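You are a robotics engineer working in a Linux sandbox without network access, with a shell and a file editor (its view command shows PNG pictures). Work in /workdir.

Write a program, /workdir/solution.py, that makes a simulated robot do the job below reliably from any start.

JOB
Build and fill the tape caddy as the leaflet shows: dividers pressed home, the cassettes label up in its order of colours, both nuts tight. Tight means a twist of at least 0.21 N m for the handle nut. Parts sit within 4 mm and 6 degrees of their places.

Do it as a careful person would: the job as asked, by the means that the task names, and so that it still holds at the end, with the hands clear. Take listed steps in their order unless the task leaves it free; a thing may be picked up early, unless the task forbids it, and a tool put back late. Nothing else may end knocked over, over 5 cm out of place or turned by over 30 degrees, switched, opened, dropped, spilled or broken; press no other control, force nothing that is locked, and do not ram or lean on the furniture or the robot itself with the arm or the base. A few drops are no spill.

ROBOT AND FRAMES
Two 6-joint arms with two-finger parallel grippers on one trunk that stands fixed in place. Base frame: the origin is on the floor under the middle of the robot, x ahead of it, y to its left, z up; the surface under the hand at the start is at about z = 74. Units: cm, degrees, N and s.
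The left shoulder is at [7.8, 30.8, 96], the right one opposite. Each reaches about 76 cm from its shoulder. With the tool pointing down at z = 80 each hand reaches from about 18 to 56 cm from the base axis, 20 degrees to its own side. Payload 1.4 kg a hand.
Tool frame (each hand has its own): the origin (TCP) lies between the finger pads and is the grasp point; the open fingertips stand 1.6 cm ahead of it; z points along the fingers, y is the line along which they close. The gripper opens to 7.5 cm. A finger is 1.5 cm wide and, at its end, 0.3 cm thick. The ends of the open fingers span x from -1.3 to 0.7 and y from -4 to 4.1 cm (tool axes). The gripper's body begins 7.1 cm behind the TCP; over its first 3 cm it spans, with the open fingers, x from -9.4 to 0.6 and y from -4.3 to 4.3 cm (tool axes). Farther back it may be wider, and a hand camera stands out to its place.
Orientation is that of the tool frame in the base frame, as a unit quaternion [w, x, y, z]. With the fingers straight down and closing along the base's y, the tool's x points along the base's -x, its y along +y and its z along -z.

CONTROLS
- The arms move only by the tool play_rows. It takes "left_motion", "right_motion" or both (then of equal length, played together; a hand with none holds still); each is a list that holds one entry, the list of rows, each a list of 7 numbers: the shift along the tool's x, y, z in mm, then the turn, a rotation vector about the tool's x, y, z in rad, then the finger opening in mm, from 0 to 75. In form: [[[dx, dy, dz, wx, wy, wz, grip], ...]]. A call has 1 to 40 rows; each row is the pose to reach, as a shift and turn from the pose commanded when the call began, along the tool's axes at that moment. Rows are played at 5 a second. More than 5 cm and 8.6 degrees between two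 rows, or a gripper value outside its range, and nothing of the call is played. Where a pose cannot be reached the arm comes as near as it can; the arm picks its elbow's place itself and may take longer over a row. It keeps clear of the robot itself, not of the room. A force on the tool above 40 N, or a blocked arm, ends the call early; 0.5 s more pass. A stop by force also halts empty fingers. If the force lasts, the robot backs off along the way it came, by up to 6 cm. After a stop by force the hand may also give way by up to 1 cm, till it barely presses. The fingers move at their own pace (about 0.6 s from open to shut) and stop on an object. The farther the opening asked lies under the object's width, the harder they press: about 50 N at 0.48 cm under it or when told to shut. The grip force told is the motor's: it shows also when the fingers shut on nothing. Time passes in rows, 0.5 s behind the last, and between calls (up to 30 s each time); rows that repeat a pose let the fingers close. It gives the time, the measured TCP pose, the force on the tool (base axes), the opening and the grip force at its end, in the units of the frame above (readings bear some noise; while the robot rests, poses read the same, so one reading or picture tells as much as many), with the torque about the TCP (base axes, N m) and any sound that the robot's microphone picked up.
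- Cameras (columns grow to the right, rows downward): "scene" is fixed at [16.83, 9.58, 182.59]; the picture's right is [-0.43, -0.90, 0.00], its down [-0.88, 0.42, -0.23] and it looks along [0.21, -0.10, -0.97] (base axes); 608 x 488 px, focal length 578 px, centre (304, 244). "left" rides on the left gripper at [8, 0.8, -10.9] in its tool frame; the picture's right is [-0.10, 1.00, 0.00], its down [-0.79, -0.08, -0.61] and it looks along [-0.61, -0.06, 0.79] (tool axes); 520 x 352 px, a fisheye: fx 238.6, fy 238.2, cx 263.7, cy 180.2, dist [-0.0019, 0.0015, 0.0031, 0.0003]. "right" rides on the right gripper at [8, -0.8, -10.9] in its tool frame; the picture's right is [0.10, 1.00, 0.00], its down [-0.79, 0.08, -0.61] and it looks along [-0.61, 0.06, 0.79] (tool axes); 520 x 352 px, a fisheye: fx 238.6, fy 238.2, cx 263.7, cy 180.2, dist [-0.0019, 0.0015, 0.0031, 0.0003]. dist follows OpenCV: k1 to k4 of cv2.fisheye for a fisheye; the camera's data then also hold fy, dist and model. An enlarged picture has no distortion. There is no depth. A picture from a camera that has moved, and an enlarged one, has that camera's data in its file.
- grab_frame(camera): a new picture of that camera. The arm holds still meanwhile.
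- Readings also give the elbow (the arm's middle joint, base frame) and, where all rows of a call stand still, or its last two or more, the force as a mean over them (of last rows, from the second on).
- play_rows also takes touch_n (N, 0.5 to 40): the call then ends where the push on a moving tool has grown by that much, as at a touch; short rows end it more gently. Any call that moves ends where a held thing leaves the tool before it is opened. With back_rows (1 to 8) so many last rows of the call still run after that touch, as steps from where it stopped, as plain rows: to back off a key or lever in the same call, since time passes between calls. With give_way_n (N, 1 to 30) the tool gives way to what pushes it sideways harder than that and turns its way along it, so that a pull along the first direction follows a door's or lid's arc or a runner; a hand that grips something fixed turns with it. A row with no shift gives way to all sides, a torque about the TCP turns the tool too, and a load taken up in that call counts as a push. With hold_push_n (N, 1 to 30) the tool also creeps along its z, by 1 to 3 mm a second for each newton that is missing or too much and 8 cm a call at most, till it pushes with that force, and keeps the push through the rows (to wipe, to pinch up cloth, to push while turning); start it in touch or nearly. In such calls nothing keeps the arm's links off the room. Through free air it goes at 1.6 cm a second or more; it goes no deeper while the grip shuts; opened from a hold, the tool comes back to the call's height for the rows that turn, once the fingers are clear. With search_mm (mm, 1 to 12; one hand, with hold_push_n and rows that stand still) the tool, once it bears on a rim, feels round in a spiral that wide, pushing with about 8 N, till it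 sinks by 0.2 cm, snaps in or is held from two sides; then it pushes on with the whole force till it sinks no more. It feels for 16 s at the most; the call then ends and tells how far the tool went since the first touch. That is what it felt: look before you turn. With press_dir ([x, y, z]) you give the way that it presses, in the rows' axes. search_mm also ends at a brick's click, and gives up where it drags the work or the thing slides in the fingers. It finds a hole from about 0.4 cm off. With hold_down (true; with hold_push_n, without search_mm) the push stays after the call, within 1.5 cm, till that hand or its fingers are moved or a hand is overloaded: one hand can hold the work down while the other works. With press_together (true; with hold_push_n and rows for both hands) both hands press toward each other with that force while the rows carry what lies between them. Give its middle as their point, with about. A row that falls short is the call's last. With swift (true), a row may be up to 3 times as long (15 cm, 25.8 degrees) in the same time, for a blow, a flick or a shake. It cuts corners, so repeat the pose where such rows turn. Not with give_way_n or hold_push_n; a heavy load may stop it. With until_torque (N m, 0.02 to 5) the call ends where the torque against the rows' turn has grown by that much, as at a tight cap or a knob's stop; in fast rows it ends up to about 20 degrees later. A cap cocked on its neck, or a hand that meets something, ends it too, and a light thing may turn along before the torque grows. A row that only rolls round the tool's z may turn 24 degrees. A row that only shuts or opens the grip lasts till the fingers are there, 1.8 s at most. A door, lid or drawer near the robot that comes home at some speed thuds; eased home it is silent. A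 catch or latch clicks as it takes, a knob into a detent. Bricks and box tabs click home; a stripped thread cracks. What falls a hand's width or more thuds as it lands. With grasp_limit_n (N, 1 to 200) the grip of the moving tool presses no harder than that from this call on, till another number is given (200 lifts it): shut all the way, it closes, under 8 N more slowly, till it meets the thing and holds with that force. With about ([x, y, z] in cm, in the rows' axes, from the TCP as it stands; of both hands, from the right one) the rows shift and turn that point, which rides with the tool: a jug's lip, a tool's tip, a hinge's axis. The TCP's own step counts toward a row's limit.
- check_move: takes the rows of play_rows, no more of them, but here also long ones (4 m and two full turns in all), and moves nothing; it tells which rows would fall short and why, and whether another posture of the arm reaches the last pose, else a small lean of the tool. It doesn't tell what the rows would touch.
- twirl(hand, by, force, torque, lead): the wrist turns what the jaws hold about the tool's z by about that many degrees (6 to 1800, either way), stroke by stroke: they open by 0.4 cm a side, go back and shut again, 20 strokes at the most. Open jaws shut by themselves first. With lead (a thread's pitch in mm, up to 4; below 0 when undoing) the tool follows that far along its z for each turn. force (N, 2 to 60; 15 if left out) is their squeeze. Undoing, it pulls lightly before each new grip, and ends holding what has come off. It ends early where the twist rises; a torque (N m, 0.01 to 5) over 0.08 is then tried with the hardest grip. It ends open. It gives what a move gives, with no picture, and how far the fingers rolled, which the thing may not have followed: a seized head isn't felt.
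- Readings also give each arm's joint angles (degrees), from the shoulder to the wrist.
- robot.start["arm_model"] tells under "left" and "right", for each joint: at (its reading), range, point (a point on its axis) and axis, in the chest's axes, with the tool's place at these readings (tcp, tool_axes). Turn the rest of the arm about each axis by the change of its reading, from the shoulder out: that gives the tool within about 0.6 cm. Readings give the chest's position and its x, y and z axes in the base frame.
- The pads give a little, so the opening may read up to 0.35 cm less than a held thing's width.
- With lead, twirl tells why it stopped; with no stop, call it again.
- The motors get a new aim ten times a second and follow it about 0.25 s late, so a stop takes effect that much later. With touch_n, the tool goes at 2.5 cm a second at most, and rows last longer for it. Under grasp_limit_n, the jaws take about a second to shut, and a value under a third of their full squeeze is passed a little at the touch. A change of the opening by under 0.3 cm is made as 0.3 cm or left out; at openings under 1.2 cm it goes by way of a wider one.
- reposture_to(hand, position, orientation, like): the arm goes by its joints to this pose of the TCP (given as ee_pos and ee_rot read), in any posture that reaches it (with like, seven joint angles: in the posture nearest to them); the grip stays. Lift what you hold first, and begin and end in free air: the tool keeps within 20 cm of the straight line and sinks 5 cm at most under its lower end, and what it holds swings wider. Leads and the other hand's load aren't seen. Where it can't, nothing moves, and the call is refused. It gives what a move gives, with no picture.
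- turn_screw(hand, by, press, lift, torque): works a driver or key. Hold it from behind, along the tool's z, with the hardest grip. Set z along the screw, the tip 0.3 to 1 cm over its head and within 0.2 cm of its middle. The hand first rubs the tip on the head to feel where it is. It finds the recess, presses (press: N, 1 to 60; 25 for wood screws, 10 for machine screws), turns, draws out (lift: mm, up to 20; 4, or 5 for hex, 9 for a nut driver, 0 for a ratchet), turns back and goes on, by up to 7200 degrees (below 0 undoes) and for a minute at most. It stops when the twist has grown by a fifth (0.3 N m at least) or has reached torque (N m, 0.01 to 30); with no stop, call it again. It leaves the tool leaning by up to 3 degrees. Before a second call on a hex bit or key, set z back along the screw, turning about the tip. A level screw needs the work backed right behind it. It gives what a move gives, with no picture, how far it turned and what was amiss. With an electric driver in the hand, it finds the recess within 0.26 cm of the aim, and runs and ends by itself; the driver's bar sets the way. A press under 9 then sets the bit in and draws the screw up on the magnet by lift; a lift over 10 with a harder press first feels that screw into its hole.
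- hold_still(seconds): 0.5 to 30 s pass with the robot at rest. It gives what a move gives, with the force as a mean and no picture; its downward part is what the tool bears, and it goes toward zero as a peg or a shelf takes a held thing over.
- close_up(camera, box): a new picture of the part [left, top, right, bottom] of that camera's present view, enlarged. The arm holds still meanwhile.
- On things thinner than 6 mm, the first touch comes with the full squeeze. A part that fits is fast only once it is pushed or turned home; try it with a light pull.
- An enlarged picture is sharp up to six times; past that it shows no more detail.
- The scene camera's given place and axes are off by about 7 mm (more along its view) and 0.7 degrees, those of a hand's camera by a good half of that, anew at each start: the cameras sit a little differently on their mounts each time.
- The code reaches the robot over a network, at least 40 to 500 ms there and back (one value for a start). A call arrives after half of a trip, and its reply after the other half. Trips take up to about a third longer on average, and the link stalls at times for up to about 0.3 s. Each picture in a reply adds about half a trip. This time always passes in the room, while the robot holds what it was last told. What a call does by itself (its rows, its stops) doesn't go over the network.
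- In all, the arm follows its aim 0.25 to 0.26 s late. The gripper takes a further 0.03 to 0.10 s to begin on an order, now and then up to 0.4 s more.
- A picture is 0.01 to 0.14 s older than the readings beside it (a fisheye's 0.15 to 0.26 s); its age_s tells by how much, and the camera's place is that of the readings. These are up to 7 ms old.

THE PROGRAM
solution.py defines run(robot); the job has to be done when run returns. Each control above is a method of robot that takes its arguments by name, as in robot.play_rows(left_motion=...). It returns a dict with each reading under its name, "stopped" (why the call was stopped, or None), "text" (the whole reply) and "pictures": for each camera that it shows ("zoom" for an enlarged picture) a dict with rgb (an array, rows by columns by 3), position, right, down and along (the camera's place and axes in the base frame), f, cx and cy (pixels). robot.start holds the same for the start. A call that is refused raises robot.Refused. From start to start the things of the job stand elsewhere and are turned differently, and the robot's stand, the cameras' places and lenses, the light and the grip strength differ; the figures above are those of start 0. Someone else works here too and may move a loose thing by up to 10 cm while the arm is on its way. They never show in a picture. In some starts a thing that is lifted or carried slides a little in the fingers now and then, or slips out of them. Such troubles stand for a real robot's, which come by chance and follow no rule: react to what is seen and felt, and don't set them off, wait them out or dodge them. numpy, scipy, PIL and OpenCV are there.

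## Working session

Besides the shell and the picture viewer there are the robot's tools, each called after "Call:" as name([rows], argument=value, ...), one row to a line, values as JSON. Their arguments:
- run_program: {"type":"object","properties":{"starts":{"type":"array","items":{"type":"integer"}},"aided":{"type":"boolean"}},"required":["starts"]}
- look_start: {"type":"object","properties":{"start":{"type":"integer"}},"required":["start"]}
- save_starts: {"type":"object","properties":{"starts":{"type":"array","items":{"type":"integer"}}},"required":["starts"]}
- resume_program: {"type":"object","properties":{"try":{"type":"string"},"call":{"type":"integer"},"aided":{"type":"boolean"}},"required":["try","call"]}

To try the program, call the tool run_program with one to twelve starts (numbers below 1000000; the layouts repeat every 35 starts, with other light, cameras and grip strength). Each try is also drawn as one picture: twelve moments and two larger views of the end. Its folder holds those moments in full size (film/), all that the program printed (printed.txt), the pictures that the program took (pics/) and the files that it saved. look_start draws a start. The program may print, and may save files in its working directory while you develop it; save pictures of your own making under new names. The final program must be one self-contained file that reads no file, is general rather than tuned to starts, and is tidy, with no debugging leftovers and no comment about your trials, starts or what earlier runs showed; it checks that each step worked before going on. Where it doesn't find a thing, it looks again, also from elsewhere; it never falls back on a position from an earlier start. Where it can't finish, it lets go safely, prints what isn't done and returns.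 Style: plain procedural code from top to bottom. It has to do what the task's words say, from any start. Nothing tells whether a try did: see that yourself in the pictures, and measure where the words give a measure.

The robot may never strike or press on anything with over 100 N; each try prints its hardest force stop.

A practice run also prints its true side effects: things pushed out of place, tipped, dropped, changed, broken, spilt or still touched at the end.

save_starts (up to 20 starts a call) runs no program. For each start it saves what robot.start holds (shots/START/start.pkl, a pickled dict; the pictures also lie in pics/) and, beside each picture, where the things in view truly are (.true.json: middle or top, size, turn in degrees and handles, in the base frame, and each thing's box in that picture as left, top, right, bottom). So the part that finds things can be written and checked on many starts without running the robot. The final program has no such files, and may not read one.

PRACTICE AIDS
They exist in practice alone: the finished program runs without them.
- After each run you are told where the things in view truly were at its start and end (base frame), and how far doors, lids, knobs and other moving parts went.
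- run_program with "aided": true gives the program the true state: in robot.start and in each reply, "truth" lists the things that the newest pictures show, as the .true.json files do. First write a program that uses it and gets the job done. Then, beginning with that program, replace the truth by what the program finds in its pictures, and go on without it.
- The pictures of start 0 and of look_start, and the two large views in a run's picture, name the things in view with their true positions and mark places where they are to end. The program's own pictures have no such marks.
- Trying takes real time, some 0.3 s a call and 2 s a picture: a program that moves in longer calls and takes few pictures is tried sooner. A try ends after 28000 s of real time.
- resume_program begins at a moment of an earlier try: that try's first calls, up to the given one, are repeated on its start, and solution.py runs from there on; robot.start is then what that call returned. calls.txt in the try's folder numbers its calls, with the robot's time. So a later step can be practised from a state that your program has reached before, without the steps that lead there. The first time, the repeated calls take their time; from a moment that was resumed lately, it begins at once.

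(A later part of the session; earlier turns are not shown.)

```bash
cd /workdir && wc -l src/*.py && cat src/job.py
```

```text
   241 src/act.py
    54 src/cam.py
    58 src/coll.py
    40 src/devcal.py
    12 src/devcal_fn.py
    26 src/devjob.py
    39 src/devmove.py
    46 src/devrun.py
    17 src/devtruth.py
    79 src/drag.py
    67 src/exp0.py
    41 src/exp1.py
    32 src/exp10.py
    18 src/exp11.py
     9 src/exp12.py
    23 src/exp13.py
    31 src/exp2.py
    25 src/exp3.py
    18 src/exp4.py
     5 src/exp5.py
     8 src/exp6.py
    15 src/exp7.py
    17 src/exp8.py
    35 src/exp9.py
   255 src/find.py
   221 src/fit.py
    29 src/goal.py
   189 src/job.py
   164 src/kin.py
   291 src/look.py
   310 src/move.py
   149 src/parts.py
   210 src/plan.py
    94 src/screw.py
   110 src/shapes.py
   154 src/state.py
   200 src/survey.py
   126 src/track.py
  3458 total


# ---------------------------------------------------------------- the job

def refresh():
    """Check that all loose things still are where they were, and find those that aren't."""
    if not any(ARM[hand]["held"] for hand in HANDS):
        check_table()
    for name in sorted(ROOM["moved"], key=lambda name: (name not in FIXTURES, name)):
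        if name in FIXTURES:
            relocate(name)
        else:
            search([name])
    ROOM["moved"].clear()


def loose_parts():
    return [name for name in THING if PARENT[name] is None and name not in FIXTURES]


def caddy_space(height):
    """The box that the caddy fills once it is built up to this height, with a margin."""
    return where("base") @ shift([MIDDLE, 0, height / 2]), np.array([ROD + 2.0, 6.4, height / 2 + 0.8])


def set_aside(name, in_front=0.0):
    """Move a part, held or not, to a free place on the table, leaving so much room in front of the base.
    Tells whether that worked."""
    middle, half = caddy_space(ROD_TOP)
    spaces = [(middle, half), (shift(-in_front * AHEAD) @ middle, half)]
    for attempt in range(4):
        if name not in THING:
            return False
        poses = table_poses(THING[name]["kind"], obstacles([name]) + spaces, 4 + 3 * attempt)
        steady = min([toll for _, toll, _, _ in poses], default=0) + 0.07 * (1 + attempt)
        goals = [T for T, toll, _, _ in poses if toll < steady]
        steps = plan_transfer(name, goals, PICK_PATH, spots=0, whim=0.25 * attempt)[1] if goals else []
        log("ASIDE PLAN", name, [(s[0], float(s[3]), s[4][:3, 3].round(1).tolist()) for s in steps])
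        if steps and (holding(name) or pick(name, *steps[0][:4])) and put(name, steps[0][4]):
            return True
        refresh()
    return False


def clear_way(name, x):
    """Set aside a loose part that keeps the hands from this part or from its seat, or else draw the part closer.
    Tells whether anything was moved."""
    ends = np.array([where(name)[:3, 3], apply(where("base"), [x, 0, PLATE])])
    near = sorted((n for n in loose_parts() if n != name), key=lambda n: box_gap(ends, where(n), THING[n]["blocks"][0][1]).min())
    for group in [[n] for n in near[:4]] + [near[:3], near]:
        if plan_fitting(name, x, without=group)[1] and any(set_aside(n) for n in group):
            return True
    return name in THING and not can_pick(name, obstacles([name])) and hook(name)


def draw_base():
    """Draw the base closer, a few cm at a time, while a hand could hardly set the handle on it."""
    for _ in range(12):
        room, fixed = handle_room(where("base")), obstacles(["base", *riders("base"), *loose_parts()])
        pulls = [(x, across, along) for x in RODS for across in (0, 2.5, 4.5) for along in (0, 3, -3) if room < 12]
        gain, pull = max([(handle_room(base_motion(*pull) @ where("base")) - room, pull) for pull in pulls
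                          if stays_clear("base", base_motion(*pull), fixed)], default=(0, None))
        if gain < 1:
            break
        ahead = [name for name in loose_parts() if not stays_clear("base", base_motion(*pull), blocks_of(name))]
        if not (any(set_aside(name, 8) for name in ahead) if ahead else drag_base(*pull)) and not ROOM["moved"]:
            break
        refresh()


def make_room(names, height):
    """Move those of the parts away that the caddy would shut in once it is built up to this height."""
    for name in names:
        for _ in range(4):
            if name not in loose_parts() or can_pick(name, obstacles([name]) + [caddy_space(height)]):
                break
            log("SHUT IN", name)
            if can_pick(name, obstacles([name])) and set_aside(name) or not hook(name) and not ROOM["moved"]:
                break
            refresh()


def install(name, x, insist):
    """Bring a part to its seat at x along the base, with as many regrasps as it takes, and if it is a nut,
    tighten it. Tells whether that is done."""
    setbacks = misfits = 0
    while setbacks < 10:
        refresh()
        if name not in THING and not search([name]):
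            return False
        if PARENT[name] != "base":
            if THING[name]["kind"] in MARKED and not orient(name):
                setbacks += 1 if ROOM["moved"] else 4
                continue
            cost, steps = plan_fitting(name, x, whim=0.25 * setbacks)
            log("PLAN", name, cost, [(s[0], float(s[3]), s[4][:3, 3].round(1).tolist()) for s in steps])
            if not steps:
                if not (set_aside(name) if holding(name) else insist and clear_way(name, x)):
                    return False
                setbacks += 1
                continue
            seat = inv(where("base")) @ steps[-1][4]
            if not holding(name) and not pick(name, *steps[0][:4]):
                log("SETBACK pick")
                setbacks += 1
                continue
            if len(steps) > 1:
                setbacks += 0.3 if put(name, steps[0][4]) else 1
                continue
            if not fit(name, seat):
                log("SETBACK fit")
                setbacks, misfits = setbacks + 1, misfits + (not ROOM["moved"])
                if misfits == 2 and holding(name) and set_aside(name):
                    THING[name].pop("oriented", None)
                misfits %= 2
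                continue
        if name not in NUTS or tighten(name, 0.1 * setbacks):
            return True
        setbacks += 1
    return False


def do_step(names, seats):
    """Fit like parts to their seats, each to one that is near it. Gives the names of those left over."""
    tries, seats = {name: [] for name in names}, list(seats)

    def trouble(name, x):
        miss = np.sum((relative("base", name)[0][:2, 3] - [x, 0]) ** 2) if name in THING else 1e4
        return 1e6 * miss if name in riders("base") else miss + 1e4 * tries[name].count(x)

    while tries:
        names = list(tries)
        cost = np.array([[trouble(name, x) for x in seats] for name in names])
        failures, _, name, x = min((len(tries[names[i]]), cost[i, k], names[i], seats[k])
                                   for i, k in zip(*linear_sum_assignment(cost)))
        if failures == 3:
            break
        if install(name, x, failures > 0):
            del tries[name]
            seats.remove(x)
            log("DONE", name)
        else:
            log("FAILED", name)
            tries[name].append(x)
            if holding(name) and not set_aside(name):
                break
        checkpoint()
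    return list(tries)


def steps_for(order):
    """The leaflet's steps: the parts, their seats along the base and the height that the caddy then has."""
    return [(DIVIDERS, [MIDDLE + PITCH * (k - 2.5) for k in range(6)], PLATE + 3.8), (UPRIGHTS, RODS, PLATE + 10.5),
            *[([colour], [MIDDLE + PITCH * (k - 3)], PLATE + 10.5) for k, colour in enumerate(order)],
            (["handle"], [MIDDLE], PLATE + 12.1), (NUTS, RODS, ROD_TOP), (["bottle"], [RECESS], ROD_TOP)]


def clear_hands():
    """Put down whatever is still in a hand and take both arms out of the way."""
    for hand in HANDS:
        name = ARM[hand]["held"]
        if name and not set_aside(name) and holding(name):
            free = feel(hand)
            for _ in range(80):
                if not touching(hand, free):
                    sink(hand, 0.5)
            let_go(name, None, where(name), variances(1.0, 10))
    for hand in HANDS * 2:
        park(hand)


def run(robot):
    LINK["robot"] = robot
    start_filter(robot.start)
    undone = DIVIDERS + UPRIGHTS + list(COLOURS) + ["handle"] + NUTS + ["bottle"]
    try:
        order = survey()
        for names, seats, height in steps_for(order) if order else []:
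            if "handle" in undone:
                draw_base()
            make_room([name for name in undone if name not in names], height)
            left = do_step(names, seats)
            undone = [name for name in undone if name in left or name not in names]
            if left:
                break
    except robot.Refused as refusal:
        print("The robot refused a call:", refusal)
    clear_hands()
    print("Not done: " + ", ".join(undone) if undone else "The caddy is built and filled.")
```

```bash
cd /workdir && cat src/drag.py && cat build.py && cat src/devjob.py src/devrun.py
```

```text
# ---------------------------------------------------------------- drawing closer what is out of reach

def stays_clear(name, motion, boxes):
    """Whether a thing keeps off the boxes when it is drawn over the table."""
    points = apply(where(name), part_balls(kind_of(name))[:, :3])
    before, after = (min(box_gap(P, *block).min() for block in boxes) for P in (points, apply(motion, points)))
    return after > min(1.5, before - 0.1)


def best_pull(name, T, cost, opening, motion):
    """The hand and the one of the tool poses that draw a thing best, or None."""
    best, onward = (np.inf, None), [motion, up(3.0) @ motion]
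    for hand in HANDS:
        total = cost + reach_cost(hand, T, PICK_PATH + onward)
        for path, without in ((PICK_PATH, []), (onward, [name, *riders(name)])):
            ok = np.isfinite(total)
            total[ok] += crowd_cost(hand, T[ok], np.full(ok.sum(), opening), path, obstacles(without))
        if total.min() < best[0]:
            best = (total.min(), (hand, T[total.argmin()]))
    return best[1]


def handle_room(base):
    """The degrees left in the joints of the arm that most easily sets the handle on a base at this pose."""
    G, width, _ = grasps("handle")
    T = base @ shift([MIDDLE, 0, SEAT["handle"]]) @ G[(width > 2) & (G[:, 2, 2] < -0.7)]
    return max(np.minimum(solve(hand, T)[1], solve(hand, up(HOVER["handle"]) @ T)[1]).max() for hand in HANDS)


def base_motion(x, across, along):
    """How the base moves when its rod at x is drawn so far toward the robot and so far along the base."""
    T, pivot = where("base"), -(SIZE["base"][0] ** 2 + SIZE["base"][1] ** 2) / 12 / x
    return shift(along * T[:3, 0]) @ about(apply(T, [pivot, 0, 0]), -np.sign(T[0, 1]) * across / (x - pivot))


def drag_base(x, across, along):
    """Grip the base by its rod at x, or by the upright on that, and draw it. Tells whether it did."""
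    post, (G, width, cost), opening = where("base") @ shift([x, 0, SEAT["upright"]]), grasps("upright"), 4.2
    bare = all(np.linalg.norm((where(name) - post)[:3, 3]) > 1 for name in riders("base"))
    on_rod = (width < 3) & (np.abs(G[:, 1, 3] + G[:, 1, 2]) < 0.1)
    motions = [base_motion(x, share * across, share * along) for share in np.linspace(0.07, 1, 14)]
    plan = best_pull("base", post @ G[on_rod], (cost + 0.1 * G[:, 2, 3])[on_rod], opening, motions[-1])
    log("DRAG", x, across, along, plan)
    if not plan or not grip("base", plan[0], inv(where("base")) @ plan[1], 0.75 if bare else 2.0, opening):
        return False
    hand, poses = plan[0], np.array(motions) @ where(plan[0])
    follow(hand, poses)
    relax(hand)
    VALUE["base"] = shift((apply(where(hand), UP) - apply(poses[-1], UP)) * [1, 1, 0]) @ motions[-1] @ VALUE["base"]
    set_grip(hand, opening)
    rise(hand, hover_height(hand, where(hand), 3.0))
    relocate("base")
    return True


def hook(name):
    """Set the shut fingertips down behind a flat part's end and draw that a few cm closer. Tells whether it did."""
    T, half = where(name), np.array(SIZE[kind_of(name)]) / 2
    out, long = unit((T[:3, 3] - ARM[nearer_hand(T[:3, 3])]["foot"]) * [1, 1, 0]), T[:3, half.argmax()]
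    way = unit(0.9 * (name == "handle") * long * (long @ out) - out)
    pulls = [apply(spin(angle * DEG), length * way) for length in (4.5, 3.5, 2.5, 1.5) for angle in (0, 30, -30)]
    pulls = [pull for pull in pulls if stays_clear(name, shift(pull), obstacles([name]))]
    if PARENT[name] or T[2, 3] > TABLE + 2 or not pulls:
        return False
    along, behind, lean, roll = np.reshape(np.meshgrid(np.array([-1, 1]) * max(half.max() - 2, 0), np.arange(2, 8, 0.2),
                                                       np.arange(10, 55, 5) * DEG, np.arange(0, 360, 45) * DEG), (4, -1))
    R = Rotation.from_rotvec(np.outer(lean, np.cross(out, UP))).as_matrix() @ (spin(roll) @ FLIP)[:, :3, :3]
    tips = (T[:3, 3] + np.outer(along, long) - np.outer(behind, unit(pulls[0]))) * [1, 1, 0] + (TABLE + 0.6) * UP
    pull = pulls[0] + 0.6 * unit(pulls[0])
    plan = best_pull(name, pose(R, tips) @ up(-1.6), 0.25 * behind + 0.3 * lean, 0.0, shift(pull))
    log("HOOK", name, pull, plan)
    if not plan or not close_in(name, plan[0], inv(T) @ plan[1], 0.0):
        return False
    follow(plan[0], [shift(share * pull) @ where(plan[0]) for share in (*np.linspace(0.07, 1, 14), 1, 0.9)])
    rise(plan[0], 3.5)
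    forget(name)
    return True
import sys
mods='kin state cam shapes parts track look find move plan goal survey act fit screw drag job'.split()+sys.argv[1:]
open('/workdir/solution.py','w').write(''.join(open(f'/workdir/src/{m}.py').read() for m in mods))

def rest_of_job():
    undone = DIVIDERS + UPRIGHTS + list(COLOURS) + ["handle"] + NUTS + ["bottle"]
    for names,seats,height in steps_for(ROOM['order']):
        done=[n for n in names if PARENT.get(n)=='base' and n in THING and not (n in NUTS and VALUE[n][2,3]>14.95)]
        seats=[x for x in seats if not any(abs(VALUE[n][0,3]-x)<1 for n in done)]
        todo=[n for n in names if n not in done]
        if todo and PARENT.get('handle')!='base': draw_base()
        if todo: make_room([name for name in undone if name not in names], height)
        if EARLY: break
        left=do_step(todo,seats)
        undone = [name for name in undone if name in left or name not in names]
        if left: log('LEFT',left); print('LEFT',left); break
    clear_hands()
    checkpoint('end')
def run(robot):
    dev_begin(robot)
    try:
        if RESUME: restore(RESUME); take_in(robot.start) if 'left_ee_pos' in robot.start else 0
        else:
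            start_filter(robot.start); ROOM['order']=survey()
            log('ORDER',ROOM['order'],'missing',[n for n in LOOSE if n not in THING]); checkpoint()
        if ROOM['order']: rest_of_job()
    except Exception: log('CRASH',traceback.format_exc()); print('CRASH'); checkpoint('crash')
RESUME=None
EARLY=False


import sys,pickle,time,os,traceback
np.set_printoptions(precision=2,suppress=True,linewidth=200)
DEV=dict(n=0,calls=0,t0=time.time(),clock=0,file=None,rec=[])
def log(*w):
    print('[%d %.0fs %.0f]'%(DEV['calls'],DEV['clock'],time.process_time()),*[('%.3g'%x if isinstance(x,float) else x) for x in w],file=DEV['file'],flush=True)
def bgr(pic,scale=1): return cv2.resize(np.ascontiguousarray(pic['rgb'][...,::-1]),None,fx=scale,fy=scale,interpolation=cv2.INTER_CUBIC if scale>=1 else cv2.INTER_AREA)
def dots(im,uv,scale=1,col=(0,0,255),r=14):
    for u in uv: cv2.circle(im,(int(((u[0]+.5)*scale-.5)*16),int(((u[1]+.5)*scale-.5)*16)),r,col,-1,cv2.LINE_AA,4)
    return im
def draw(pic,names=None,scale=1,im=None,col=(0,0,255),step=9.0):
    if im is None: im=bgr(pic,scale)
    for n in names or THING:
        T=relative(pic['camera']+' camera',n)[0]
        m=edge_samples(pic,T,THING[n]['shape'],surroundings(pic,[n]),step)
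        dots(im,project(pic,apply(T,m['X'])),scale,col)
    return im
def keep(pic,names,tag=''):
    im=draw(pic,names) if names else bgr(pic); cv2.putText(im,'%d %s %s'%(DEV['calls'],pic['camera'],tag),(4,16),0,0.55,(255,0,255),2)
    cv2.imwrite('o%04d.jpg'%DEV['calls'],im,[1,80])
STATE=lambda:(VALUE,BLOCK,PARENT,THING,FILTER,ARM,ROOM,LAST_SEEN)
def dump(pic,names):
    if DEV.get('dump') and len(names)>1: pickle.dump((STATE(),pic,names),open('look%04d.pkl'%DEV['calls'],'wb'))
def checkpoint(tag=''):
    pickle.dump(DEV['rec'],open('rec.pkl','wb'))
    pickle.dump(STATE(),open('state%04d.pkl'%DEV['calls'],'wb')); log('checkpoint',tag)
def restore(path):
    for d,s in zip(STATE(),pickle.load(open(path,'rb'))): d.clear(); d.update(s)
    DEV['calls']=int(path[-8:-4])
class Spy:
    def __init__(s,robot): s.r=robot; s.start=robot.start; s.Refused=robot.Refused
    def __getattr__(s,name):
        f=getattr(s.r,name)
        def call(**kw):
            r=f(**kw); DEV['calls']+=1; DEV['clock']=r.get('clock',DEV['clock'])
            if 'truth' in r: DEV['truth']=r['truth']
            odd={k:v for k,v in r.items() if not k.startswith(('left_','right_','chest')) and 'joints allow' not in k and 'cx and cy' not in k and not k.startswith('stopped in') and k not in('clock','pictures','text','truth','taken','stops so far') and v is not None}
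            if name=='play_rows':
                h='left' if 'left_motion' in kw else 'right'; row=np.array(kw[h+'_motion'][0][-1]); C=moved(ARM[h]['command'],np.r_[row[:3]/10,row[3:6]])
                DEV['rec'].append((DEV['calls'],h,sys._getframe(2).f_code.co_name,sys._getframe(3).f_code.co_name,C,read_pose(r,h),r.get(h+'_mean force',r[h+'_force']),r[h+'_wrist_torque'],r[h+'_finger_gap']))
            if odd: log(name,'ODD',odd)
            return r
        return call
def dev_begin(robot):
    DEV['file']=open('log.txt','w'); LINK['robot']=Spy(robot)
```

```bash
cd /workdir && cat src/kin.py src/state.py src/cam.py
```

```text
"""Builds and fills the tape caddy.

One Kalman filter holds the arms' calibration and the pose of every part. Pictures are matched against
solid models of the parts, a planner finds grasps and regrasps, and each step is checked and retried.
Units: cm, radians unless named otherwise, N.
"""
from functools import lru_cache

import cv2
import numpy as np
from scipy.optimize import linear_sum_assignment
from scipy.spatial import ConvexHull
from scipy.spatial.transform import Rotation

HANDS = ("left", "right")
TABLE = 74.0
DEG = np.pi / 180
AHEAD, UP = np.array([1.0, 0.0, 0.0]), np.array([0.0, 0.0, 1.0])
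ARM = {}
RANDOM = np.random.default_rng(0)


# ---------------------------------------------------------------- poses and arm kinematics

def rot(v):
    return cv2.Rodrigues(np.asarray(v, float).reshape(3, 1))[0]


def rotvec(R):
    return Rotation.from_matrix(R).as_rotvec()


def unit(v):
    return v / (np.linalg.norm(v, axis=-1, keepdims=True) + 1e-12)


def pose(R, p):
    R, p = np.asarray(R, float), np.asarray(p, float)
    T = np.zeros(np.broadcast_shapes(R.shape[:-2], p.shape[:-1]) + (4, 4))
    T[..., :3, :3], T[..., :3, 3], T[..., 3, 3] = R, p, 1
    return T


def shift(p):
    return pose(np.eye(3), p)


def up(height):
    return shift(np.multiply.outer(height, UP))


def spin(angle):
    c, s = np.cos(angle), np.sin(angle)
    return pose(np.stack([c, -s, 0 * c, s, c, 0 * c, 0 * c, 0 * c, 1 + 0 * c], -1).reshape(np.shape(c) + (3, 3)), 0 * UP)


def about(point, angle):
    """A turn about the plumb line through a point."""
    return shift(point) @ spin(angle) @ shift(-np.asarray(point))


FLIP = np.diag([1.0, -1.0, -1.0, 1.0])


def inv(T):
    R = np.swapaxes(T[..., :3, :3], -1, -2)
    return pose(R, -(R @ T[..., :3, 3:])[..., 0])


def apply(T, P):
    return np.asarray(P, float) @ T[:3, :3].T + T[:3, 3]


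def moved(T, d):
    """T shifted by d[:3] and turned by d[3:], both in its own axes."""
    return T @ pose(rot(d[3:]), d[:3])


def offset(T0, T):
    d = inv(T0) @ T
    return np.r_[d[:3, 3], rotvec(d[:3, :3])]


def adjoint(T):
    A = np.zeros((6, 6))
    A[:3, :3] = A[3:, 3:] = T[:3, :3]
    A[:3, 3:] = np.cross(np.eye(3), T[:3, 3]) @ T[:3, :3]
    return A


def read_pose(reply, hand):
    w, x, y, z = reply[hand + "_ee_rot"]
    return pose(Rotation.from_quat([x, y, z, w]).as_matrix(), reply[hand + "_ee_pos"])


def load_arms(start):
    """Link lengths and joint ranges, from the robot's own arm model."""
    chest = np.array(start["chest position"], float)
    for hand in HANDS:
        m = start["arm_model"][hand]
        used = [0, 1, 3, 4, 5, 6]
        q = np.radians(np.array(m["at"])[used])
        P = np.array(m["point"], float)[used] + chest
        A = unit(np.array(m["axis"], float)[used])
        u, _, vt = np.linalg.svd(np.array(m["tool_axes"], float).T)
        tool = pose(u @ vt, np.array(m["tcp"]) + chest)
        wrist = P[4] + A[4] * np.dot(P[5] - P[4], A[4])
        fore = P[3] - P[2]
        screws = np.zeros((6, 4, 4))
        screws[:, :3, :3], screws[:, :3, 3] = np.cross(np.eye(3), A[:, None]), np.cross(P, A)
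        ARM[hand] = dict(
            q=q, P=P, A=A, screws=screws, tool=tool, side=A[0][2], foot=P[0],
            range=np.radians(np.array(m["range"])[used]), out=np.linalg.norm((P[1] - P[0])[:2]), height=P[1][2],
            upper=np.linalg.norm(P[2] - P[1]), fore=np.linalg.norm(fore),
            bend=q[1] + q[2] - np.arctan2(np.linalg.norm(fore[:2]), fore[2]),
            drop=np.linalg.norm(wrist - P[3]), wrist=apply(inv(tool), wrist))


def forward(hand, q):
    """Tool pose, joint points and joint axes at joint angles q of any leading shape."""
    a = ARM[hand]
    T, points, axes = np.eye(4), [], []
    for j, K in enumerate(a["screws"]):
        turn = (q[..., j] - a["q"][j])[..., None, None]
        T = T @ (np.eye(4) + np.sin(turn) * K + (1 - np.cos(turn)) * (K @ K))
        points.append(T[..., :3, :3] @ a["P"][j] + T[..., :3, 3])
        axes.append(T[..., :3, :3] @ a["A"][j])
    return T @ a["tool"], np.stack(points, -2), np.stack(axes, -2)


def inverse(hand, T, zero=0.0):
    """Joint readings for tool poses of any leading shape, and the degrees left to the nearest limit."""
    a = ARM[hand]
    R = T[..., :3, :3]
    W = T[..., :3, 3] + R @ a["wrist"] - a["foot"] * [1, 1, 0]
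    az = np.arctan2(W[..., 1], W[..., 0])
    c, s = np.cos(az), np.sin(az)
    z, x = R[..., 2], R[..., 0]
    zr, zn = z[..., 0] * c + z[..., 1] * s, -z[..., 0] * s + z[..., 1] * c
    pitch = np.arctan2(zr, z[..., 2]) % (2 * np.pi)
    r = np.hypot(W[..., 0], W[..., 1]) - a["drop"] * np.sin(pitch) - a["out"]
    h = W[..., 2] - a["drop"] * np.cos(pitch) - a["height"]
    d = np.hypot(r, h)
    elbow = np.arccos(np.clip((d * d - a["upper"] ** 2 - a["fore"] ** 2) / (2 * a["upper"] * a["fore"]), -1, 1))
    q2 = np.arctan2(r, h) - np.arctan2(a["fore"] * np.sin(elbow), a["upper"] + a["fore"] * np.cos(elbow))
    q3 = elbow + a["bend"]
    ahead = np.stack([-np.cos(pitch) * c, -np.cos(pitch) * s, np.sin(pitch)], -1)
    roll = np.arctan2(-np.sum(x * np.cross(ahead, z), -1), -np.sum(x * ahead, -1))
    q = np.stack([az * a["side"], q2, q3, pitch - q2 - q3,
                  np.pi / 2 - a["side"] * np.arcsin(np.clip(zn, -1, 1)), -a["side"] * roll], -1) - zero
    room = np.degrees(np.minimum(q - a["range"][:, 0], a["range"][:, 1] - q).min(-1))
    return q, np.minimum(room, (a["upper"] + a["fore"] - d) * 6)


def gravity_torques(hand, q):
    """The joints' load from the arm's own weight, in N m."""
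    T, P, A = forward(hand, q)
    masses = [((P[1] + P[2]) / 2, 1.0, 2), ((P[2] + P[3]) / 2, 0.9, 3), (0.3 * P[3] + 0.7 * P[4], 0.45, 4),
              (apply(T, [-4.4, 0, -15]), 0.4, 5), (apply(T, [-4.0, 0, -9]), 0.7, 6)]
    torque = np.zeros(6)
    for centre, mass, joints in masses:
        arm = centre - P[:joints]
        torque[:joints] += 0.0981 * mass * (A[:joints, 1] * arm[:, 0] - A[:joints, 0] * arm[:, 1])
    return torque


# ---------------------------------------------------------------- the filter: calibration and poses

VALUE, BLOCK, PARENT, THING, LAST_SEEN = {}, {}, {}, {}, {}
FILTER = {"cov": np.zeros((0, 0))}


def variances(cm, degrees):
    return np.diag(np.r_[np.broadcast_to(cm, 3), np.broadcast_to(degrees, 3) * DEG] ** 2)


def set_block(name, value, cov, parent=None):
    """Start or restart six states of the filter: a pose in its parent's frame, or one number for each joint."""
    if name not in BLOCK:
        BLOCK[name] = slice(len(FILTER["cov"]), len(FILTER["cov"]) + 6)
        FILTER["cov"] = np.pad(FILTER["cov"], (0, 6))
    own, P = BLOCK[name], FILTER["cov"]
    P[own, :] = P[:, own] = 0
    P[own, own] = cov
    VALUE[name], PARENT[name] = value, parent


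def loosen(name, cov):
    FILTER["cov"][BLOCK[name], BLOCK[name]] += cov


def level_cov(T, cm, degrees, lean=0.03):
    """The uncertainty, in its own axes, of a thing that rests on a level surface."""
    A = adjoint(pose(T[:3, :3].T, 0 * UP))
    return A @ variances([cm, cm, 0.1 * lean], [lean, lean, degrees]) @ A.T


PLAY = np.array([0.08, 0.06, 0.06, 0.15, 0.12, 0.2]) * DEG


def start_filter(start):
    load_arms(start)
    set_block("scene camera", camera_pose(start["pictures"]["scene"]), variances([0.6, 0.6, 1.0], 0.6))
    for hand in HANDS:
        a, tool = ARM[hand], read_pose(start, hand)
        a.update(mount=inv(tool) @ camera_pose(start["pictures"][hand]), lens=start["pictures"][hand], command=tool,
                 joints=inverse(hand, tool)[0], gap=start[hand + "_finger_gap"], grip=75.0, held=None,
                 adrift=False, claims=[], force=np.zeros(3), unrest=[2.0])
        set_block(hand + " foot", shift(a["foot"]), variances(0.7, [0.6, 0.9, 0.2]))
        set_block(hand + " zero", np.zeros(6), variances(np.array([0.8, 0.8, 0.8]) * DEG, 2.2))
        set_block(hand + " sag", np.array([0, 0.04, 0.02, 0.55, 0.7, 0.5]) * DEG,
                  variances(np.array([0.01, 0.05, 0.08]) * DEG, [0.3, 0.3, 0.5]))
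        set_block(hand + " play", np.zeros(6), np.diag(PLAY ** 2))
        set_block(hand + " camera", a["mount"], variances(0.3, 0.35), hand)


def note_joints(hand, q):
    """Take in new joint readings. What was known of a joint's play fades as the joint moves."""
    keep = np.exp(-np.abs(q - ARM[hand]["joints"]) / (3 * DEG))
    own, P = BLOCK[hand + " play"], FILTER["cov"]
    P[own, :] *= keep[:, None]
    P[:, own] *= keep
    P[own, own] += np.diag(PLAY ** 2 * (1 - keep ** 2))
    VALUE[hand + " play"] = VALUE[hand + " play"] * keep
    ARM[hand]["joints"] = q


def foot_error(hand):
    return VALUE[hand + " foot"] @ shift(-ARM[hand]["foot"])


def joint_error(hand, q):
    return VALUE[hand + " zero"] + VALUE[hand + " sag"] * gravity_torques(hand, q) + VALUE[hand + " play"]


def frame(name):
    """The true pose of a hand, a camera or a thing, and how it moves with the filter's states."""
    if name is None:
        return np.eye(4), np.zeros((6, len(FILTER["cov"])))
    if name not in HANDS:
        T, J = frame(PARENT[name])
        T = T @ VALUE[name]
        J[:, BLOCK[name]] += adjoint(T)
        return T, J
    q, J = ARM[name]["joints"], frame(None)[1]
    T, points, axes = forward(name, q + joint_error(name, q))
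    screws = adjoint(foot_error(name)) @ np.vstack([np.cross(points, axes).T, axes.T])
    J[:, BLOCK[name + " zero"]] = J[:, BLOCK[name + " play"]] = screws
    J[:, BLOCK[name + " sag"]] = screws * gravity_torques(name, q)
    J[:, BLOCK[name + " foot"]] = adjoint(VALUE[name + " foot"])
    return foot_error(name) @ T, J


def where(name):
    if name in HANDS:
        return frame(name)[0]
    return VALUE[name] if PARENT[name] is None else where(PARENT[name]) @ VALUE[name]


def relative(a, b):
    """The pose of b as seen from a, its rates with the filter's states and its covariance in b's axes."""
    (Ta, Ja), (Tb, Jb) = frame(a), frame(b)
    H = adjoint(inv(Tb)) @ (Jb - Ja)
    return inv(Ta) @ Tb, H, H @ FILTER["cov"] @ H.T


def update_filter(H, before, change, after):
    """A measurement has changed a relative pose by change, and its covariance from before to after."""
    gain = np.linalg.solve(before, H @ FILTER["cov"]).T
    P = FILTER["cov"] - gain @ (before - after) @ gain.T
    FILTER["cov"] = (P + P.T) / 2
    step = gain @ change
    for name, own in BLOCK.items():
        VALUE[name] = moved(VALUE[name], step[own]) if VALUE[name].ndim == 2 else VALUE[name] + step[own]


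def solve(hand, T):
    """Rough joint readings that bring the true tool to the poses T, and the room left to the limits."""
    return inverse(hand, inv(foot_error(hand)) @ T, VALUE[hand + " zero"])


def solve_exactly(hand, T):
    q = inverse(hand, inv(foot_error(hand)) @ T)[0]
    return q - joint_error(hand, q - joint_error(hand, q))


def turn_block(name, F):
    """Give a thing other axes, turned by F, without changing what is known of it."""
    A, own, P = adjoint(inv(F)), BLOCK[name], FILTER["cov"]
    VALUE[name] = VALUE[name] @ F
    P[own, :] = A @ P[own, :]
    P[:, own] = P[:, own] @ A.T


def tie(name, to, noise):
    """Make a new thing's error follow that of the frame it was found from, but for the noise."""
    _, H, cov = relative(to, name)
    P, gain = FILTER["cov"], np.zeros(H.T.shape)
    gain[BLOCK[name]] = np.linalg.solve(cov + noise, H @ P).T[BLOCK[name]]
    A = np.eye(len(P)) - gain @ H
    FILTER["cov"] = A @ P @ A.T + gain @ noise @ gain.T


def attach(name, parent):
    """From now on a thing rides with this hand or thing (None: it stays where it is)."""
    T, H, cov = relative(parent, name)
    own, P = BLOCK[name], FILTER["cov"]
    cross = H @ P
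    P[own, :], P[:, own] = cross, cross.T
    P[own, own] = cov
    VALUE[name], PARENT[name] = T, parent


def observe(a, b, T, noise):
    """Tell the filter that b lies at T as seen from a, with this covariance in b's axes."""
    T0, H, cov = relative(a, b)
    gain = cov @ np.linalg.inv(cov + noise)
    update_filter(H, cov, gain @ offset(T0, T), cov - gain @ cov)


# ---------------------------------------------------------------- cameras

def camera_pose(pic):
    u, _, vt = np.linalg.svd(np.column_stack([pic["right"], pic["down"], pic["along"]]))
    return pose(u @ vt, pic["position"])


def project(pic, P):
    """Pixels of points given in the camera's frame."""
    centre = np.array([pic["cx"], pic["cy"]]) - 0.5
    if "dist" not in pic:
        return centre + pic["f"] * P[..., :2] / np.maximum(P[..., 2:], 1e-3)
    r = np.hypot(P[..., 0], P[..., 1]) + 1e-9
    a = np.arctan2(r, P[..., 2])
    k = pic["dist"]
    s = a * (1 + a ** 2 * (k[0] + a ** 2 * (k[1] + a ** 2 * (k[2] + a ** 2 * k[3])))) / r
    return centre + P[..., :2] * s[..., None] * [pic["f"], pic["fy"]]


def rays(pic, uv):
    """Unit directions, in the camera's frame, of pixels."""
    x, y = (uv[..., 0] + 0.5 - pic["cx"]) / pic["f"], (uv[..., 1] + 0.5 - pic["cy"]) / pic.get("fy", pic["f"])
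    if "dist" not in pic:
        return unit(np.stack([x, y, np.ones_like(x)], -1))
    r = np.hypot(x, y) + 1e-9
    a, k = r, pic["dist"]
    for _ in range(4):
        a = r / (1 + a ** 2 * (k[0] + a ** 2 * (k[1] + a ** 2 * (k[2] + a ** 2 * k[3]))))
    return np.stack([np.sin(a) * x / r, np.sin(a) * y / r, np.cos(a)], -1)


def in_view(pic, uv, border):
    h, w = pic["rgb"].shape[:2]
    ok = (uv[..., 0] > border) & (uv[..., 0] < w - 1 - border) & (uv[..., 1] > border) & (uv[..., 1] < h - 1 - border)
    if "dist" in pic:
        ok &= np.hypot(uv[..., 0] - pic["cx"], uv[..., 1] - pic["cy"]) < 250 - border
    return ok


def smooth(pic, sigma):
    key = "blur %.1f" % sigma
    if key not in pic:
        pic[key] = cv2.GaussianBlur(pic["rgb"].astype(np.float32), (0, 0), sigma)
    return pic[key]


def pick_pixels(image, uv):
    """The image's values at pixel places of any leading shape."""
    flat = np.asarray(uv, np.float32).reshape(-1, 2)
    grid = np.pad(flat, ((0, 512 - len(flat) % 512), (0, 0))).reshape(-1, 512, 2)
    values = cv2.remap(image, grid, None, cv2.INTER_LINEAR, borderMode=cv2.BORDER_REPLICATE)
    return values.reshape((-1,) + image.shape[2:])[:len(flat)].reshape(uv.shape[:-1] + image.shape[2:])
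```

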